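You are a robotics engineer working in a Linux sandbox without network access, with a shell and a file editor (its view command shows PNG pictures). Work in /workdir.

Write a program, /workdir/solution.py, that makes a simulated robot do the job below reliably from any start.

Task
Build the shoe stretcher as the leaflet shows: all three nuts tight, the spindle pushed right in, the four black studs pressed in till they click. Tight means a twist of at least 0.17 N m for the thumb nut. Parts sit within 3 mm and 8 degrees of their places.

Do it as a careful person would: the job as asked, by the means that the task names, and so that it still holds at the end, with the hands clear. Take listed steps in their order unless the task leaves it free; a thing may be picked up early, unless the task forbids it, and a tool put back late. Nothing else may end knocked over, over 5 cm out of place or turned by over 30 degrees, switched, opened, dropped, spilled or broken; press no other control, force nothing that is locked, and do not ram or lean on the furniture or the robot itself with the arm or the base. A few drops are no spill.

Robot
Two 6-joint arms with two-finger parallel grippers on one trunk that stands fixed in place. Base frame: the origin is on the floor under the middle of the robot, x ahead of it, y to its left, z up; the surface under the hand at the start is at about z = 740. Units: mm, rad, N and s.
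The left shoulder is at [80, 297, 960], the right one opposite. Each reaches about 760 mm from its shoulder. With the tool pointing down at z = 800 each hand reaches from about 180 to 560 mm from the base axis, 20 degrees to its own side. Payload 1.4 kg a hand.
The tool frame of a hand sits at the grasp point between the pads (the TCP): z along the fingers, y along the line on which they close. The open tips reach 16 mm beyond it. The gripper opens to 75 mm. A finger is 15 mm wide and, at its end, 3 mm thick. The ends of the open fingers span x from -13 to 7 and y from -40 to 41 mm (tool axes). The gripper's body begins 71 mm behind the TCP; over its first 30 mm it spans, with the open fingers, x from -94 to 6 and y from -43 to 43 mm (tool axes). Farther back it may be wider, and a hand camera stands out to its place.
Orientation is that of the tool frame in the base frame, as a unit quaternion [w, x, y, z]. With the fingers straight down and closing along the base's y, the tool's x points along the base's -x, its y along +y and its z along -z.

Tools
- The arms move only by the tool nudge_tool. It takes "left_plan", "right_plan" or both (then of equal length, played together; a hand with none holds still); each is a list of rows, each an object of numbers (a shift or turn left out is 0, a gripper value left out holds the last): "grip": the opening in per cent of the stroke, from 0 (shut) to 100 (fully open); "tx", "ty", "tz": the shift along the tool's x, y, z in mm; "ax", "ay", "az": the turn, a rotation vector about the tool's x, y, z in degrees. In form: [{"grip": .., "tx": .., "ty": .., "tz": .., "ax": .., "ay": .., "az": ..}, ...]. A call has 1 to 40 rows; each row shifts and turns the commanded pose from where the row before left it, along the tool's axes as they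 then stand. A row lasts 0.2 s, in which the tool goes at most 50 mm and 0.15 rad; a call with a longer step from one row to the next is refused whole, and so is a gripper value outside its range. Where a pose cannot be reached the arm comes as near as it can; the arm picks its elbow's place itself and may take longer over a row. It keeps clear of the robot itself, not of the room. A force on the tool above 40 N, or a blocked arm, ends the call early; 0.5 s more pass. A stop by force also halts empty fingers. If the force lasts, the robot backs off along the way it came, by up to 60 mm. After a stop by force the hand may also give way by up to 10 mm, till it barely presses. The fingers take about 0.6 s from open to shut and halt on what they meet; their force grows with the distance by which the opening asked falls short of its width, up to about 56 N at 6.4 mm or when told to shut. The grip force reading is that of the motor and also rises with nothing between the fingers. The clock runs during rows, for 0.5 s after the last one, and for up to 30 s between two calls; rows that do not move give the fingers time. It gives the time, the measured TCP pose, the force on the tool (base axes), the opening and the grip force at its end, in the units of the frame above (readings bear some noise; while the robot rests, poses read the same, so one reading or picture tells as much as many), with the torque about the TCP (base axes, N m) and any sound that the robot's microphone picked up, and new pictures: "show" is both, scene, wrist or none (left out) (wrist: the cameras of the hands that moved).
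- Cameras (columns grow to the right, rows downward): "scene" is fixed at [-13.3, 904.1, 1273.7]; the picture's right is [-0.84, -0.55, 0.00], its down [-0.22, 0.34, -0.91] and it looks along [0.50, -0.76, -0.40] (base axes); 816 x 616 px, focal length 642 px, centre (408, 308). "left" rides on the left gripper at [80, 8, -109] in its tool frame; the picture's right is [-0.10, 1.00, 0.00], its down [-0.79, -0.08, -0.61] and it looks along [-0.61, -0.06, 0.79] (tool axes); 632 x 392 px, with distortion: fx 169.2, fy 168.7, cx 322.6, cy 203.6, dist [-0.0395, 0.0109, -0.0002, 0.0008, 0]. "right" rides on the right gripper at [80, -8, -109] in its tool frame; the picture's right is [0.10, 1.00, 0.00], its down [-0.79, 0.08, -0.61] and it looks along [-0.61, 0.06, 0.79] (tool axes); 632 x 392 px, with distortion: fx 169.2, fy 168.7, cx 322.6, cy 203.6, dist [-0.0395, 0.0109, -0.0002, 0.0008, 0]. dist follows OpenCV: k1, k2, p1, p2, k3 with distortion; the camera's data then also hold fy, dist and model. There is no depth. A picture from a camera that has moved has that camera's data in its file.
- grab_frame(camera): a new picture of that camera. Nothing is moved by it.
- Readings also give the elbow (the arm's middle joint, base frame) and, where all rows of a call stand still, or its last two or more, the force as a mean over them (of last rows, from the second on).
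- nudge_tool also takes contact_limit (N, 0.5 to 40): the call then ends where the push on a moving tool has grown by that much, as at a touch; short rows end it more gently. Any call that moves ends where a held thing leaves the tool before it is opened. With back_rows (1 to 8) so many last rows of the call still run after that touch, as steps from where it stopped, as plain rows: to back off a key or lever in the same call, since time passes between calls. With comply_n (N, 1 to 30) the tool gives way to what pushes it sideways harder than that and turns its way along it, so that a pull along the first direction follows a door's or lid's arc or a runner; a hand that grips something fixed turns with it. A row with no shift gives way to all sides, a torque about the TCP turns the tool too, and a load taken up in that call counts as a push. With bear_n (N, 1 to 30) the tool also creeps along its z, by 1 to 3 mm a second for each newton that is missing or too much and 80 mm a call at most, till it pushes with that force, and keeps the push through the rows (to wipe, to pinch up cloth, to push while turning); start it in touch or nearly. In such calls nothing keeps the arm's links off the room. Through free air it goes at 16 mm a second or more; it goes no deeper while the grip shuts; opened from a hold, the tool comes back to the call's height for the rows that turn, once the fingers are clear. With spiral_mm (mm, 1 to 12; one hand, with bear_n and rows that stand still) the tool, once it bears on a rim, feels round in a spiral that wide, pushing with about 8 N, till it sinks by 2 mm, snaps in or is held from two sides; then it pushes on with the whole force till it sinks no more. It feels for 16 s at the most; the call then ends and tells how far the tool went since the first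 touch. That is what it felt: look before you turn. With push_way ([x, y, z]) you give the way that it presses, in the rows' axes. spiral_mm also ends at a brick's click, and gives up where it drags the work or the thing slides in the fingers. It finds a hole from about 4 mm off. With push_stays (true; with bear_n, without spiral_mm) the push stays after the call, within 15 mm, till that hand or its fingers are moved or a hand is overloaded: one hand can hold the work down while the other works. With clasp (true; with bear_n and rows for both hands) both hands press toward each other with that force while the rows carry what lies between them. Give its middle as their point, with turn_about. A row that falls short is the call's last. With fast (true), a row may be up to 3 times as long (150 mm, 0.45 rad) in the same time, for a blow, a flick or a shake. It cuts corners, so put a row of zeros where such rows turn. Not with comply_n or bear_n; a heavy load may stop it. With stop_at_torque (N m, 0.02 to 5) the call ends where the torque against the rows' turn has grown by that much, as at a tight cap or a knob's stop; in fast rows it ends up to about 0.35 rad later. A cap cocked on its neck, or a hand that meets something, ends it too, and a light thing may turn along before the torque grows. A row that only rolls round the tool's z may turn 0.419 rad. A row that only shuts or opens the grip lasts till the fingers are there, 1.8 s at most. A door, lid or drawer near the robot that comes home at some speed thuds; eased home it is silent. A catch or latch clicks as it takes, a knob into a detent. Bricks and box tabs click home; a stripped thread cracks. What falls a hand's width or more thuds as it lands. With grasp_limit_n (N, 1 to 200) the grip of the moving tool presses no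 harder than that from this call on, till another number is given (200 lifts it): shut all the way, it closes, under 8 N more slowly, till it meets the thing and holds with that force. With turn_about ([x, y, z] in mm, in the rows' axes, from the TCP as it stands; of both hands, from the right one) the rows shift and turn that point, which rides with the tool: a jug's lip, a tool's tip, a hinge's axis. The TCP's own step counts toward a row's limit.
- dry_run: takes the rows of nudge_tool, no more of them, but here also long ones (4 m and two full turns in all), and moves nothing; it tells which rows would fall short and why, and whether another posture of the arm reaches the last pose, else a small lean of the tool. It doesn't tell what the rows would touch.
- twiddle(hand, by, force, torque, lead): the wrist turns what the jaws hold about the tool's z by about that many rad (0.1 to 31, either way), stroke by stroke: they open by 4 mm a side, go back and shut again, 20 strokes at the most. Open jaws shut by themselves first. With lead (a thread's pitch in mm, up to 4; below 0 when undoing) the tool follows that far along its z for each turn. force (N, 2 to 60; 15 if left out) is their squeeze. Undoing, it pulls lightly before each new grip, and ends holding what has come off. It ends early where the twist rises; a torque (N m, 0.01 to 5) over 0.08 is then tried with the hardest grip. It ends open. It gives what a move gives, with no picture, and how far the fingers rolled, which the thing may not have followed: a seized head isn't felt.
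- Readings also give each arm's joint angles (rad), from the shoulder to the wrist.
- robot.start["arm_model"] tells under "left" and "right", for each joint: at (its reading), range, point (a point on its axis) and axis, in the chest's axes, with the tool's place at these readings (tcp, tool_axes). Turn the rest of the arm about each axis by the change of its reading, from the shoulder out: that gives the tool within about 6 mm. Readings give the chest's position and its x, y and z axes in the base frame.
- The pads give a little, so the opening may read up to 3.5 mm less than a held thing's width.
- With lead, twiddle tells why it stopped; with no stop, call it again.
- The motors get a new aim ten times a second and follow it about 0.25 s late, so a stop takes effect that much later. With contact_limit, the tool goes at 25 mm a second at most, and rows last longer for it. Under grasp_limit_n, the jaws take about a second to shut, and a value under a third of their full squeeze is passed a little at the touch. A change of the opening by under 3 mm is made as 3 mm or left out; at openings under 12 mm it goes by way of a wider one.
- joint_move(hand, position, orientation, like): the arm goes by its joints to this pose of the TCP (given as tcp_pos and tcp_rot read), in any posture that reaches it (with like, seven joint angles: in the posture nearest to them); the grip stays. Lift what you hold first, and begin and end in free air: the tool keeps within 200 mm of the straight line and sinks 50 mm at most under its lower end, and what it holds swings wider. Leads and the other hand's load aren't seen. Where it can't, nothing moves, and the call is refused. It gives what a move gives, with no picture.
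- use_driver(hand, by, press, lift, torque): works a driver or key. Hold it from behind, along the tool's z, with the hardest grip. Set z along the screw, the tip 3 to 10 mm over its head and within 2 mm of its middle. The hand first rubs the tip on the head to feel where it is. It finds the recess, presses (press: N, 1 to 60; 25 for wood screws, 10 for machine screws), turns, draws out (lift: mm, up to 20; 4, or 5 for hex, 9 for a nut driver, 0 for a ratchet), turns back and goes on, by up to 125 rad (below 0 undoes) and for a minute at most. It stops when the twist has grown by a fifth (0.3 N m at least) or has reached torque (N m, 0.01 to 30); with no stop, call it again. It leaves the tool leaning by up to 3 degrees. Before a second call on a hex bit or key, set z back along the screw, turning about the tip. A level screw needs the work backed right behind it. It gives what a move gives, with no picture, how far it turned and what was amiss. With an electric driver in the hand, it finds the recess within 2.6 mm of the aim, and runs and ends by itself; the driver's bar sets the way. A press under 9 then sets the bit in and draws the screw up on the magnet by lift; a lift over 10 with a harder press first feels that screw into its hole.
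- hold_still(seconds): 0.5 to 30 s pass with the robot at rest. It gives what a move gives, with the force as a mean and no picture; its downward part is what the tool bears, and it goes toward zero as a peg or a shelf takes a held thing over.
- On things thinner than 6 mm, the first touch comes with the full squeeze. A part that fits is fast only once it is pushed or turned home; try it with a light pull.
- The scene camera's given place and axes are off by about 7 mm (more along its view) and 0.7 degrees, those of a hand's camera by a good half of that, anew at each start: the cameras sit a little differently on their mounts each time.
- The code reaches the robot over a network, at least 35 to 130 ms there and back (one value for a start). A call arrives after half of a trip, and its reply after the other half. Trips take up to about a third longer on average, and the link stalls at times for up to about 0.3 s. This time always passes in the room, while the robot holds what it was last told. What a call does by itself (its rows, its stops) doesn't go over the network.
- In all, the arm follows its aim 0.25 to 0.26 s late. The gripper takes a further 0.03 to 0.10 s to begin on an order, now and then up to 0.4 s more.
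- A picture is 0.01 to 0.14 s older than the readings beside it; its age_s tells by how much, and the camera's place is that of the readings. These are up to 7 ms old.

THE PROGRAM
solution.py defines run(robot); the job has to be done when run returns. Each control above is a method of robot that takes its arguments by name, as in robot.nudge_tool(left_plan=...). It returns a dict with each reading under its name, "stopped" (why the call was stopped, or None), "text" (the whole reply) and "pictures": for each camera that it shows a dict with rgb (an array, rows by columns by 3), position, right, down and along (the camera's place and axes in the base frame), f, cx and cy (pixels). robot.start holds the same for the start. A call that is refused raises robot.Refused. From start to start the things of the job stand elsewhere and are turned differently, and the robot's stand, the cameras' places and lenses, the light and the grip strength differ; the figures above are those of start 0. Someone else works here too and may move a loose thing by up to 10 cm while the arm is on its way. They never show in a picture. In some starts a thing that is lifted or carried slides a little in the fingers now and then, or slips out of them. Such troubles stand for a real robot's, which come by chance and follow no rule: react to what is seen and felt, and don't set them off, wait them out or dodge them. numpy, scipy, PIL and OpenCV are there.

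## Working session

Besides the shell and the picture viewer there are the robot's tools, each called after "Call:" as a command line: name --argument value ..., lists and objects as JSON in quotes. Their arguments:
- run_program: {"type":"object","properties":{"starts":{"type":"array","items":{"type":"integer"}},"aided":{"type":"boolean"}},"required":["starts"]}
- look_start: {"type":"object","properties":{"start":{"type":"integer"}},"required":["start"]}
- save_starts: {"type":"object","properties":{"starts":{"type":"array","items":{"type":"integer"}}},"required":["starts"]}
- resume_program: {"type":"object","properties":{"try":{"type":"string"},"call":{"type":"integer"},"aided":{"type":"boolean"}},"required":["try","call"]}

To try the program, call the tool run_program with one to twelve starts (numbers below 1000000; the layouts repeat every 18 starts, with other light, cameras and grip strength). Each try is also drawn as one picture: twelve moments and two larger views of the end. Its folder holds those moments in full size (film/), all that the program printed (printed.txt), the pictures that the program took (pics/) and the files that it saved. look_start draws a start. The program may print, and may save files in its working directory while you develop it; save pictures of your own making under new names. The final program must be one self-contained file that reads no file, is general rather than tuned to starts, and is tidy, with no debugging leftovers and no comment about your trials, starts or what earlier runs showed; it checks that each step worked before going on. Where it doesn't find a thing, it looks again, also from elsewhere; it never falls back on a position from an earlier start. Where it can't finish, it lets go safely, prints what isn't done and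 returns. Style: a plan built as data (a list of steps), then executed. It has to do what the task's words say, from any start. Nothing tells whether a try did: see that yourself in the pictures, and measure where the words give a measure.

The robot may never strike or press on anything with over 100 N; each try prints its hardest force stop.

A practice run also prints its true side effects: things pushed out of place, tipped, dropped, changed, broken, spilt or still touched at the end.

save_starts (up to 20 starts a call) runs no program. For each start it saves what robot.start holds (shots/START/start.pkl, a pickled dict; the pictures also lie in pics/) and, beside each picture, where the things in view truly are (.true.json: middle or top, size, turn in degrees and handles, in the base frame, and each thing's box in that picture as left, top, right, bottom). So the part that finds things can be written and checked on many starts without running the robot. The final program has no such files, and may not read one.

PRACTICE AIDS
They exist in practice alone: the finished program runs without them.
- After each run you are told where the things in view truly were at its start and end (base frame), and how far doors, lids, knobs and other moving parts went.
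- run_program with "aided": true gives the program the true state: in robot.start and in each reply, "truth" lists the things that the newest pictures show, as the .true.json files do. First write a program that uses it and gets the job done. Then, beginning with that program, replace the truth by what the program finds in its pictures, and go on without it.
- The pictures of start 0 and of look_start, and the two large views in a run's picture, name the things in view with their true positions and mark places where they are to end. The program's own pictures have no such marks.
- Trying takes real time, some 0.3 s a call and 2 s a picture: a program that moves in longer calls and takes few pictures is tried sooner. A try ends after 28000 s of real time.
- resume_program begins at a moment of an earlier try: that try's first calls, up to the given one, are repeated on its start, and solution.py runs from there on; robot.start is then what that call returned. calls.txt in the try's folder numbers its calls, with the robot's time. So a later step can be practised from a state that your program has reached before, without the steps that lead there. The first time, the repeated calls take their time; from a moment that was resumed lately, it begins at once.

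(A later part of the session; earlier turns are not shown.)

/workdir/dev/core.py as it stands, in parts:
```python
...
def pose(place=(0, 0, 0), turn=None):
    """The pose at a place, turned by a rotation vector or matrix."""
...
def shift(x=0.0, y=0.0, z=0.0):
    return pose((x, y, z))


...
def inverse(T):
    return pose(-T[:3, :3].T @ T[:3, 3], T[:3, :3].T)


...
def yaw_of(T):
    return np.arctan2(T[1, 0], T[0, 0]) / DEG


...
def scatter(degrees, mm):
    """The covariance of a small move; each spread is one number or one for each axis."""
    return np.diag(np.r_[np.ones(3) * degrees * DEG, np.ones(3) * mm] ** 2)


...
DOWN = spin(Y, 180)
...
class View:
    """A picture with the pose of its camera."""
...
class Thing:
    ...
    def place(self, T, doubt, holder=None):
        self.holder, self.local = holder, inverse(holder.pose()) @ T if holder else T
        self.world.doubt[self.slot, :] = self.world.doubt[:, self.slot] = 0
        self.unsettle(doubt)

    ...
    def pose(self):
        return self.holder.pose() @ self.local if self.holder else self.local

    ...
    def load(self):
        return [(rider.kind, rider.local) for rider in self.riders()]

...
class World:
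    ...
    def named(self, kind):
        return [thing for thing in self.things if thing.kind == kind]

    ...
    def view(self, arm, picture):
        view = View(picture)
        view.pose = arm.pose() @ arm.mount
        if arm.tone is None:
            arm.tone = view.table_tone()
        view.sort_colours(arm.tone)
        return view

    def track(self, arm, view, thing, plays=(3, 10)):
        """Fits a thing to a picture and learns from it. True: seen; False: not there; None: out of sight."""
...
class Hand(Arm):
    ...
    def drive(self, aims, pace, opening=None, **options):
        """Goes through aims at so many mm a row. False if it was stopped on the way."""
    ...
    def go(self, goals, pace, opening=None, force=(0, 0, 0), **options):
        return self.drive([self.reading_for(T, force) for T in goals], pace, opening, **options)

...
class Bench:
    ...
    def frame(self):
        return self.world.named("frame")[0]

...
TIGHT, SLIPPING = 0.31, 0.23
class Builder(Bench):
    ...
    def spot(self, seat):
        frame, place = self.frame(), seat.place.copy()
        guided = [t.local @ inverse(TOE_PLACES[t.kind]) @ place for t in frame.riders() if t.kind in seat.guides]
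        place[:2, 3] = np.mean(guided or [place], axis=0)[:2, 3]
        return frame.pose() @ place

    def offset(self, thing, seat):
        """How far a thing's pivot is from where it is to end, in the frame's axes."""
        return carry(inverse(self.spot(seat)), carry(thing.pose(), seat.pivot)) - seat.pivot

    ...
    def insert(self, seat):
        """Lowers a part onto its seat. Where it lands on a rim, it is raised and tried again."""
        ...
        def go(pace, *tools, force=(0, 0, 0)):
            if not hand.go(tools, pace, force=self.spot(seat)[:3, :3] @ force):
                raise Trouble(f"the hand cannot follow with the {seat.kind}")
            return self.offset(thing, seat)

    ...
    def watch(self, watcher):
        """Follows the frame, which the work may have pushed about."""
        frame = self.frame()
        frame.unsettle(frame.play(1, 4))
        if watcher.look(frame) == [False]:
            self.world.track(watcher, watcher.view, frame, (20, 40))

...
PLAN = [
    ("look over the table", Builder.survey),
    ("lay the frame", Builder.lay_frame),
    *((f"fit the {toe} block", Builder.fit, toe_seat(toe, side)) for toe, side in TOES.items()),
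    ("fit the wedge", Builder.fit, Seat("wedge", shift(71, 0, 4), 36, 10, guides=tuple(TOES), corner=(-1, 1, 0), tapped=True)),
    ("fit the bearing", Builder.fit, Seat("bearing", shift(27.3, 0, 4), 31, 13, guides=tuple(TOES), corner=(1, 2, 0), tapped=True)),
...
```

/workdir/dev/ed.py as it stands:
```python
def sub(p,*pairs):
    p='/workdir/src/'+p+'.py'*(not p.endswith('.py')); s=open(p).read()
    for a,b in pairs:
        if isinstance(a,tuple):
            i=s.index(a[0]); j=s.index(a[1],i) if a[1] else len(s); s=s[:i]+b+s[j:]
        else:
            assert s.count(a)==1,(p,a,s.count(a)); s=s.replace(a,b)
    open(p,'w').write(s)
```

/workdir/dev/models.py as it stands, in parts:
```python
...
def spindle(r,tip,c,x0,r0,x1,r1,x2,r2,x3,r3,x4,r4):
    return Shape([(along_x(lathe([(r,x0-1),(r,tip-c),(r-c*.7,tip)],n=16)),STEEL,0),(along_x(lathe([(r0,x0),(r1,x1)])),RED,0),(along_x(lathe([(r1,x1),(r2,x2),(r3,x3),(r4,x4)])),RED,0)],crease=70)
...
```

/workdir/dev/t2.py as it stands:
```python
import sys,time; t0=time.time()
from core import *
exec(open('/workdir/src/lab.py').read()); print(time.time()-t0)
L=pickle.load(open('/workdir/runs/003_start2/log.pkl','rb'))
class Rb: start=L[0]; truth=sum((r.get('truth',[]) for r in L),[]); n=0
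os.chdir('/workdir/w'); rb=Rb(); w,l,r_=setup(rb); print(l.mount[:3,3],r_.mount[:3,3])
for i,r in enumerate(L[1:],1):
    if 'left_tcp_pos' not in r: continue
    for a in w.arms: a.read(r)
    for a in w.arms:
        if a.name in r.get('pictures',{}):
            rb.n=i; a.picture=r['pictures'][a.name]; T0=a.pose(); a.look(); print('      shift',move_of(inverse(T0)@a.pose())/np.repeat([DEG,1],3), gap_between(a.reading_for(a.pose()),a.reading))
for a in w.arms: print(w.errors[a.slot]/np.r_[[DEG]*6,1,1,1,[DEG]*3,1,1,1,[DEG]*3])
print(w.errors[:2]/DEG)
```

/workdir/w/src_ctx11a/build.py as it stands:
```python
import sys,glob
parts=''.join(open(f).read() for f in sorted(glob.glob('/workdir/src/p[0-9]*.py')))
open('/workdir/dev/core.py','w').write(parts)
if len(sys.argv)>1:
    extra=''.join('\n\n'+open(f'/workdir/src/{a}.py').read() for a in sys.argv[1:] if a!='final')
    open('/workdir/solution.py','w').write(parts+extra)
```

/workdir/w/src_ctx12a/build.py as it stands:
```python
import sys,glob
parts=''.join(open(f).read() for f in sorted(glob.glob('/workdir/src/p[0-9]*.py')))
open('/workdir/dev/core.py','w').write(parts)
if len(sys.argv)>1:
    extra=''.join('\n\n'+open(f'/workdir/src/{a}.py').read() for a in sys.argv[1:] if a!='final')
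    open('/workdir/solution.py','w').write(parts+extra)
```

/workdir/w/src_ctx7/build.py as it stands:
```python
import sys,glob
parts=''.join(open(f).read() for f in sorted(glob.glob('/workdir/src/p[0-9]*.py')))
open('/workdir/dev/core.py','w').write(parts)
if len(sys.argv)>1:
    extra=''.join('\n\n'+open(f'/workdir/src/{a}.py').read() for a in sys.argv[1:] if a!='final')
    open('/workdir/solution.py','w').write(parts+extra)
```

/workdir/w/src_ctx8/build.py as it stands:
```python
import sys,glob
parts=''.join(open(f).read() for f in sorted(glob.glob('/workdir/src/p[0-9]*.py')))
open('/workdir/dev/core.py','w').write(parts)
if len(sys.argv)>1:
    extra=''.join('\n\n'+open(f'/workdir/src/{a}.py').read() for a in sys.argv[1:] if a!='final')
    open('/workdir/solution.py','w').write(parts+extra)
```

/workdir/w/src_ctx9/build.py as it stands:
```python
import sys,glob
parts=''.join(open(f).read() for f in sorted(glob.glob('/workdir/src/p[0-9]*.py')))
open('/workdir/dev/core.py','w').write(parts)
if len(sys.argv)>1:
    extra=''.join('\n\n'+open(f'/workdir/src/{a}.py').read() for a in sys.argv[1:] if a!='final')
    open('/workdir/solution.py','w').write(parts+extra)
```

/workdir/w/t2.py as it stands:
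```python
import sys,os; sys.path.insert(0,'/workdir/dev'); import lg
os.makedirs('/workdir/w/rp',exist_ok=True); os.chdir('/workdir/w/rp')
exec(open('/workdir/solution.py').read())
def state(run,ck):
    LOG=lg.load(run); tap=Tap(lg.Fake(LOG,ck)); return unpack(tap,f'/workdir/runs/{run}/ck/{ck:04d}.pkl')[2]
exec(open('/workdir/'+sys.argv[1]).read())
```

View /workdir/w/a.jpg

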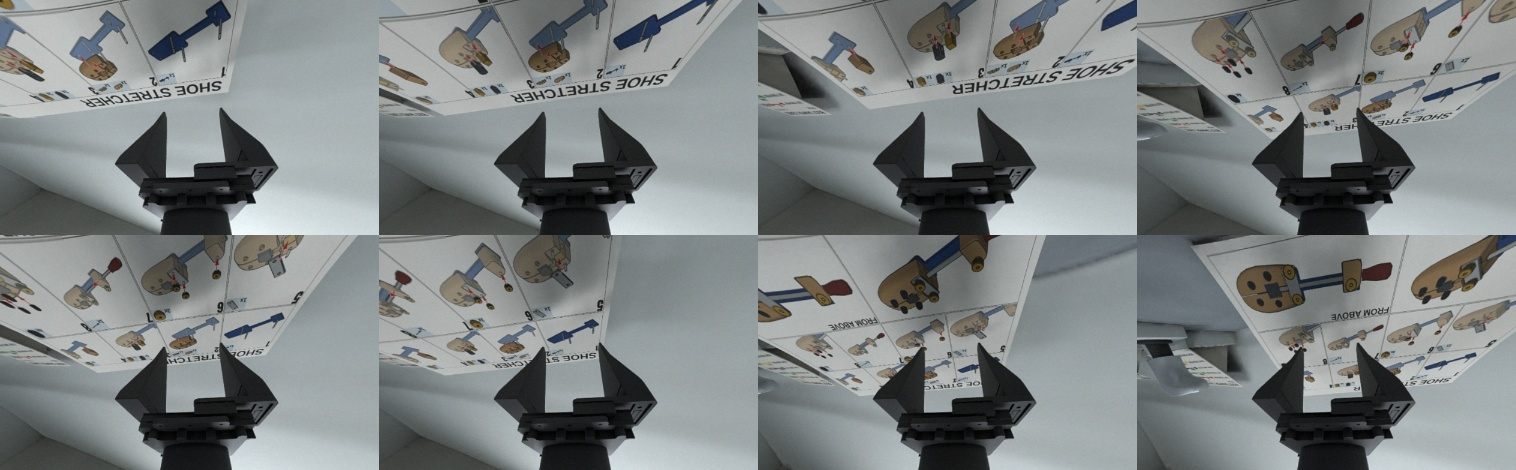

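```bash
cd /workdir; export OMP_NUM_THREADS=1; cat > w/t4.py <<'E'
import sys,json,cv2; sys.path.insert(0,'/workdir/dev')
from core import *
p=json.load(open('runs/004_start2/pics/012_left.json')); im=cv2.imread('runs/004_start2/pics/012_left.png'); print(p.keys())
p['rgb']=im; v=View(p)
# fronto-parallel virtual view: plane normal from guess of yaw
import itertools
K=np.array([[p['f'],0,p['cx']-.5],[0,p['fy'],p['cy']-.5],[0,0,1]])
K2=np.array([[700,0,900],[0,700,1100],[0,0,1.]])
m=cv2.initUndistortRectifyMap(K,np.array(p['dist']),np.eye(3),K2,(1700,1000),cv2.CV_32FC1)
cv2.imwrite('w/a.jpg',cv2.remap(im,*m,cv2.INTER_CUBIC))
E
python w/t4.py
```

```text
dict_keys(['position', 'right', 'down', 'along', 'f', 'cx', 'cy', 'fy', 'dist', 'model', 'age_s'])
```

View /workdir/w/a.jpg

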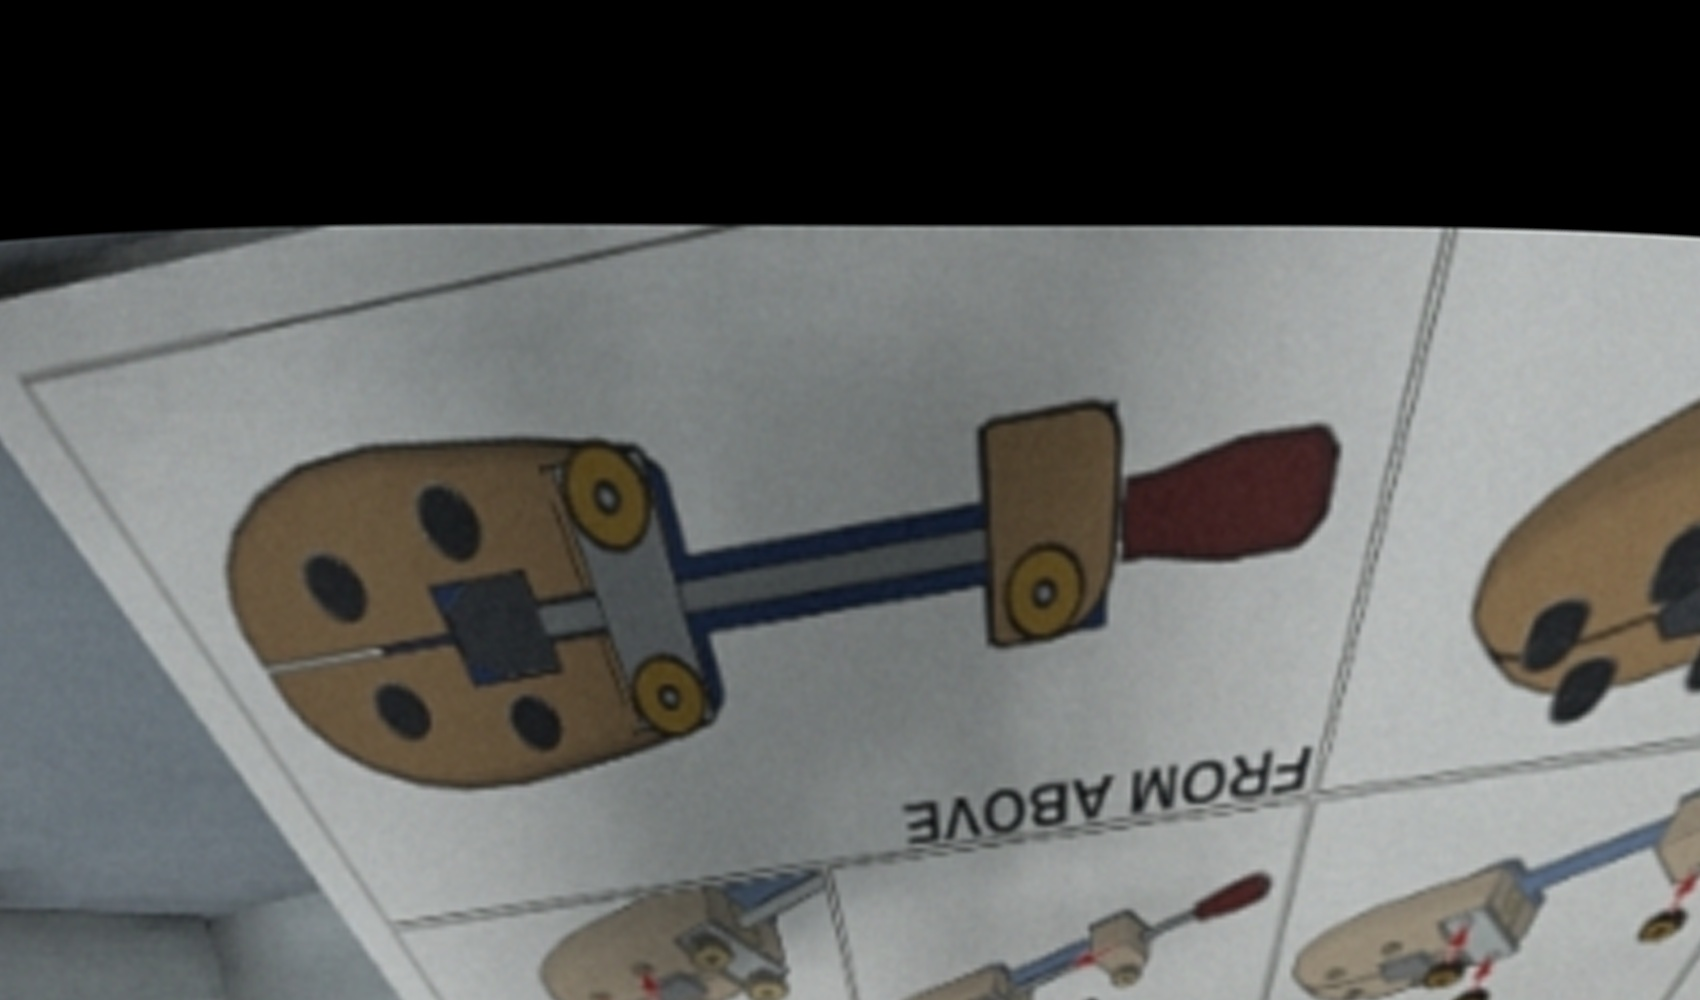

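```bash
cd /workdir; python - <<'E'
import cv2,numpy as np
np.set_printoptions(precision=1,suppress=True)
P=np.array([(27,-24),(27,24),(-90,13.5),(72,-25.1),(72,25.1),(112,-16.1),(112,16.1),(-74.3,-24.6),(-74.3,24.6)],float)
Q=np.array([(606,497),(669,696),(1044,593),(449,523),(535,722),(336,588),(403,712),(981,426),(994,648)],float)
H,_=cv2.findHomography(Q,P)
f=lambda q:cv2.perspectiveTransform(np.array([q],float),H)[0]
print(f(Q)-P)
print(f([(1333,480),(1124,515),(1118,515),(266,671),(1127,478),(1122,558),(1270,431),(1245,553),(540,620),(455,636),(1105,600)]))
E
```

```text
[[ 0.  -0.4]
 [ 0.1 -0.3]
 [ 0.2 -0.2]
 [-0.1  0. ]
 [ 0.  -0.2]
 [ 0.1  0.2]
 [-0.   0.3]
 [-0.   0.2]
 [-0.2  0.3]]
[[-166.9   -1. ]
 [-111.8   -1.3]
 [-110.2   -1.5]
 [ 146.7    0.2]
 [-112.2   -9. ]
 [-111.8    8.2]
 [-148.5  -13.2]
 [-146.1   11.8]
 [  57.7   -0.6]
 [  84.6   -0.3]
 [-107.3   17.5]]
```

```bash
cd /workdir; export OMP_NUM_THREADS=1 OPENBLAS_NUM_THREADS=1; cat > w/s3.py <<'E'
seat=PLAN[11][2]
for run in ['027_start%d'%k for k in (18,19,21,24,27,48)]+['023_start%d'%k for k in (26,28,29,31,34,35)]:
    ck=[int(l.split()[1][1:]) for l in open(f'/workdir/runs/{run}/trace.txt') if l.startswith('===') and 'rear stud into the right' in l][0]
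    try:
        b=state(run,ck); s=b.world.named('spindle')[0]; print(run,s.local[:3,3],s.score)
    except Exception as e: print(run,e)
E
python w/t2.py w/s3.py
```

```text
027_start18 [-48.1   0.1  18.3] 0.7831808569892004
027_start19 [-47.1   0.1  18.3] 0.7208124031380614
027_start21 [-47.4   0.2  18.2] 0.7397436690510955
027_start24 [-47.5   0.2  18.2] 0.8628088331698737
027_start27 [-47.1  -0.4  18.3] 0.7662476223373696
027_start48 [-47.5  -0.3  18.2] 0.8245816500036832
023_start26 [-47.4  -0.   18.3] 0.7961498564074386
023_start28 [-47.3  -0.2  18.3] 0.8625833247267536
023_start29 [-46.8  -0.2  18.3] 0.7910748851404348
023_start31 [-47.1   0.   18.5] 0.7810392460795035
023_start34 [-47.3  -0.1  18.2] 0.7992235583152001
023_start35 [-47.   -0.3  18.3] 0.792428086912037
```

```bash
cd /workdir; export OMP_NUM_THREADS=1 OPENBLAS_NUM_THREADS=1; cat > w/s3.py <<'E'
seat=PLAN[11][2]
for run in ['027_start%d'%k for k in (18,19,21,24,27,48)]+['023_start%d'%k for k in (26,28,29,31,34,35)]:
    ck=[int(l.split()[1][1:]) for l in open(f'/workdir/runs/{run}/trace.txt') if l.startswith('===') and 'rear stud into the right' in l][0]
    e=[e for e in lg.load(run) if e[0]==ck][0]; (name,p),=e[3]['pictures'].items(); p['rgb']=cv2.imdecode(p['rgb'],-1); out=[]
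    for x0,sg in ((-46,2),(-46,5),(-50,5),(-46,10)):
        b=state(run,ck); s=b.world.named('spindle')[0]; h=b.hands[name=='right']
        s.place(b.frame().pose()@shift(x0,0,18.3),scatter(.5,(sg,.5,.5)),b.frame()); v=b.world.view(h,p)
        b.world.track(h,v,b.frame()); a=s.local[0,3]; b.world.track(h,v,s); out+=[a,s.local[0,3]]
    print(run,np.array(out),round(yaw_of(inverse(b.frame().pose())@h.pose()@DOWN)))
E
python w/t2.py w/s3.py
```

```text
027_start18 [-46.8 -47.4 -47.1 -47.6 -49.3 -48.7 -47.2 -47.6] 180
027_start19 [-46.8 -47.  -47.  -47.  -49.6 -47.8 -47.  -47. ] 0
027_start21 [-46.8 -47.  -46.9 -47.1 -48.6 -47.6 -47.  -47.1] -1
027_start24 [-46.9 -47.2 -47.  -47.3 -48.6 -47.7 -47.1 -47.3] 0
027_start27 [-46.  -46.8 -46.  -46.9 -50.  -47.9 -46.  -47. ] 0
027_start48 [-46.  -47.3 -46.  -47.5 -49.  -47.8 -46.  -47.5] -1
023_start26 [-46.9 -47.2 -47.1 -47.3 -49.1 -47.5 -47.2 -47.3] 0
023_start28 [-46.9 -47.  -47.  -47.1 -48.8 -47.4 -47.  -47.1] 0
023_start29 [-46.5 -46.6 -46.6 -46.6 -49.4 -47.5 -46.6 -46.6] 1
023_start31 [-46.7 -47.  -46.9 -47.1 -50.  -47.2 -46.9 -47.1] 0
023_start34 [-46.  -47.1 -46.  -47.2 -48.8 -47.4 -46.  -47.2] 0
023_start35 [-46.7 -46.8 -46.7 -46.8 -49.8 -48.1 -46.8 -46.9] -1
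```

```bash
cd /workdir; export OMP_NUM_THREADS=1 OPENBLAS_NUM_THREADS=1; cat > w/e1.py <<'E'
from ed import sub
sub('p9_build',
("""            hand.drive([shift(*self.spot(seat)[:3, 0] * 12) @ hand.aim], 3)
""","""            home, way = self.spot(seat) @ inverse(spindle.local), self.spot(seat)[:3, 0]
            hand.go([shift(z=up) @ home for up in (0, 4, -4, 2, 0)], 3, force=SPINDLE_PUSH * way)
            hand.go([hand.pose()], 6, force=way)
            self.watch(watcher)
"""),
("TIGHT, SLIPPING = 0.31, 0.23","TIGHT, SLIPPING, SPINDLE_PUSH = 0.31, 0.23, 4"),
("shift(-48, 0, 18.3)","shift(-47, 0, 18.3)"),
("[shift(-195), shift(-88)]","[shift(-196), shift(-89)]"),
("shift(-195, 0, 20)","shift(-196, 0, 20)"),
("shift(-195, 0, up)","shift(-196, 0, up)"),
("(-171, -88)) and self.offset(spindle, seat)[0] < -175","(-172, -89)) and self.offset(spindle, seat)[0] < -176"),
("for depth in (-45, -3)","for depth in (-46, -4)"),
)
E
cd dev; PYTHONPATH=. python ../w/e1.py; cd ../src; python build.py lab hook; cd ..; grep -h -A14 "grasped spindle.* w[67]" runs/027_start{19,21,24,27,48}/trace.txt | grep -v look | cut -c1-130
```

```text
#594  grasped spindle F[1. 0. 2.] Mz-0.04 w7.0 lag[ 0.4  0.4 -2.6] off [-0.3  0.2 -1.2]
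#595     F[-1.  1. -1.] Mz0.04 w7.0 lag[ 5.1 -1.1  7.8] off [-150.5  310.2   16.8] yaw-81
#601     F[0. 0. 1.] Mz-0.01 w7.0 lag[ 0.1 -0.8 -0.2] off [-195.8    0.     0.2] yaw-84
#603     F[-1.  1. -1.] Mz-0.01 w7.0 lag[-0.5 -2.   0.5] off [-172.9    0.7   -0.5] yaw-84
#605     F[-1.  1. -1.] Mz-0.01 w7.0 lag[ 0.3 -1.7 -0.6] off [-89.6  -0.1   0.5] yaw-84
#608 plan spindle [278. 137. 759.] y-84 left [266. 240. 764.] z[-0.  0. -1.] yaw-84 skew0 w24 o48
#616  grasped spindle F[-0.  0. -1.] Mz-0.03 w24.5 lag[ 0.2  0.2 -0.7] off [-0.1  0.1  1. ]
--
#494  grasped spindle F[-0. -1.  1.] Mz0.04 w7.2 lag[-0.1  1.9 -4.4] off [-0.5  0.4 -2.6]
#495     F[ 2. -0. -2.] Mz0.02 w7.2 lag[5.3 1.2 7.1] off [-268.   209.4   15.7] yaw-82
#501     F[-2.  1.  1.] Mz0.01 w7.0 lag[ 0.8  0.3 -0.3] off [-194.9   -1.     0.3] yaw-87
#503     F[-1.  1.  0.] Mz-0.06 w7.0 lag[-0.2 -0.1 -0.7] off [-171.1   -0.2    0.7] yaw-87
#505     F[-1.  2.  2.] Mz0.01 w7.0 lag[-0.1 -0.9 -1.4] off [-89.   -0.1   1.5] yaw-87
#508 plan spindle [344. 101. 760.] y-87 left [340. 205. 765.] z[-0. -0. -1.] yaw-87 skew0 w24 o48
#516  grasped spindle F[ 0. -0.  2.] Mz0.04 w24.5 lag[ 0.4  0.7 -1.5] off [-0.1 -1.1  0.2]
--
#492  grasped spindle F[ 2. -0.  1.] Mz-0.03 w7.2 lag[-0.3 -0.  -2.8] off [-0.   0.1 -1.4]
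#493     F[ 2.  0. -1.] Mz0.02 w7.2 lag[3.1 0.7 8.4] off [-255.   185.9   16. ] yaw-81
#500     F[-0.  0.  1.] Mz0.00 w7.2 lag[ 0.7 -0.4 -1.4] off [-195.4   -0.6    1.4] yaw-82
#502     F[-1.  1. -1.] Mz0.00 w7.2 lag[ 1.5 -1.6  0.7] off [-172.6   -1.5   -0.5] yaw-82
#504     F[-3.  2.  1.] Mz-0.02 w7.2 lag[1.3 0.3 0.5] off [-87.7  -1.5  -0.4] yaw-82
#507 plan spindle [384. 207. 758.] y-82 left [370. 310. 763.] z[-0. -0. -1.] yaw-82 skew0 w24 o48
#515  grasped spindle F[-0. -0.  1.] Mz-0.05 w24.5 lag[-1.  -1.1 -0.8] off [0.5 0.8 0.9]
--
#552  grasped spindle F[ 1.  1. -1.] Mz0.03 w7.1 lag[-0.7  0.4 -1.7] off [-1.  -0.7 -0.2]
#553     F[-4. -2. -2.] Mz0.01 w7.1 lag[ 4.9  0.8 10.2] off [-243.8  279.1   15.1] yaw105
#559     F[ 1. -0. -0.] Mz0.03 w7.1 lag[ 0.2 -0.7  0.4] off [-195.8   -0.2   -0.6] yaw91
#561     F[ 0.  4. -2.] Mz-0.07 w7.1 lag[ 0.6 -7.8  1. ] off [-179.3   -0.5   -1.5] yaw91
#563     F[ 1.  1. -0.] Mz-0.03 w7.1 lag[ 0.6 -2.3  1.7] off [-173.6   -0.5   -1.9] yaw91
#565     F[-1. -0. -1.] Mz-0.03 w7.1 lag[ 1.2 -1.   1. ] off [-89.2  -1.1  -1.2] yaw91
#568 plan spindle [362. 177. 757.] y-89 left [360. 281. 763.] z[-0.  0. -1.] yaw-89 skew0 w24 o48
--
#433  grasped spindle F[-1. -0. -0.] Mz0.05 w6.9 lag[ 0.7  1.2 -2.5] off [-0.4  0.8 -0.6]
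#434     F[ 0.  0. -1.] Mz-0.03 w6.9 lag[ 6.7  0.4 11.9] off [-223.5  208.6   12.8] yaw-111
#440     F[-0.  0. -1.] Mz0.01 w6.9 lag[ 0.3  1.5 -0.5] off [-193.4   -0.1    0.6] yaw-98
#442     F[-2.  3. -0.] Mz-0.04 w6.9 lag[ 1.7 -8.5 -0.9] off [-179.4   -2.8    0.3] yaw-97
#444     F[ 0.  2. -1.] Mz-0.03 w6.9 lag[ 1.7 -8.6  2.9] off [-179.5   -2.6   -3.4] yaw-97
#446     F[ 0.  0. -1.] Mz-0.04 w6.9 lag[ 1.5 -1.2  0.5] off [-172.     0.9   -0.7] yaw-98
#448     F[-4.  2.  0.] Mz0.01 w7.2 lag[ 1.1 -2.  -0.8] off [-89.8   1.    0.7] yaw-98
#451 plan spindle [436. 116. 759.] y-98 left [450. 219. 765.] z[-0.  0. -1.] yaw-98 skew0 w24 o48
```

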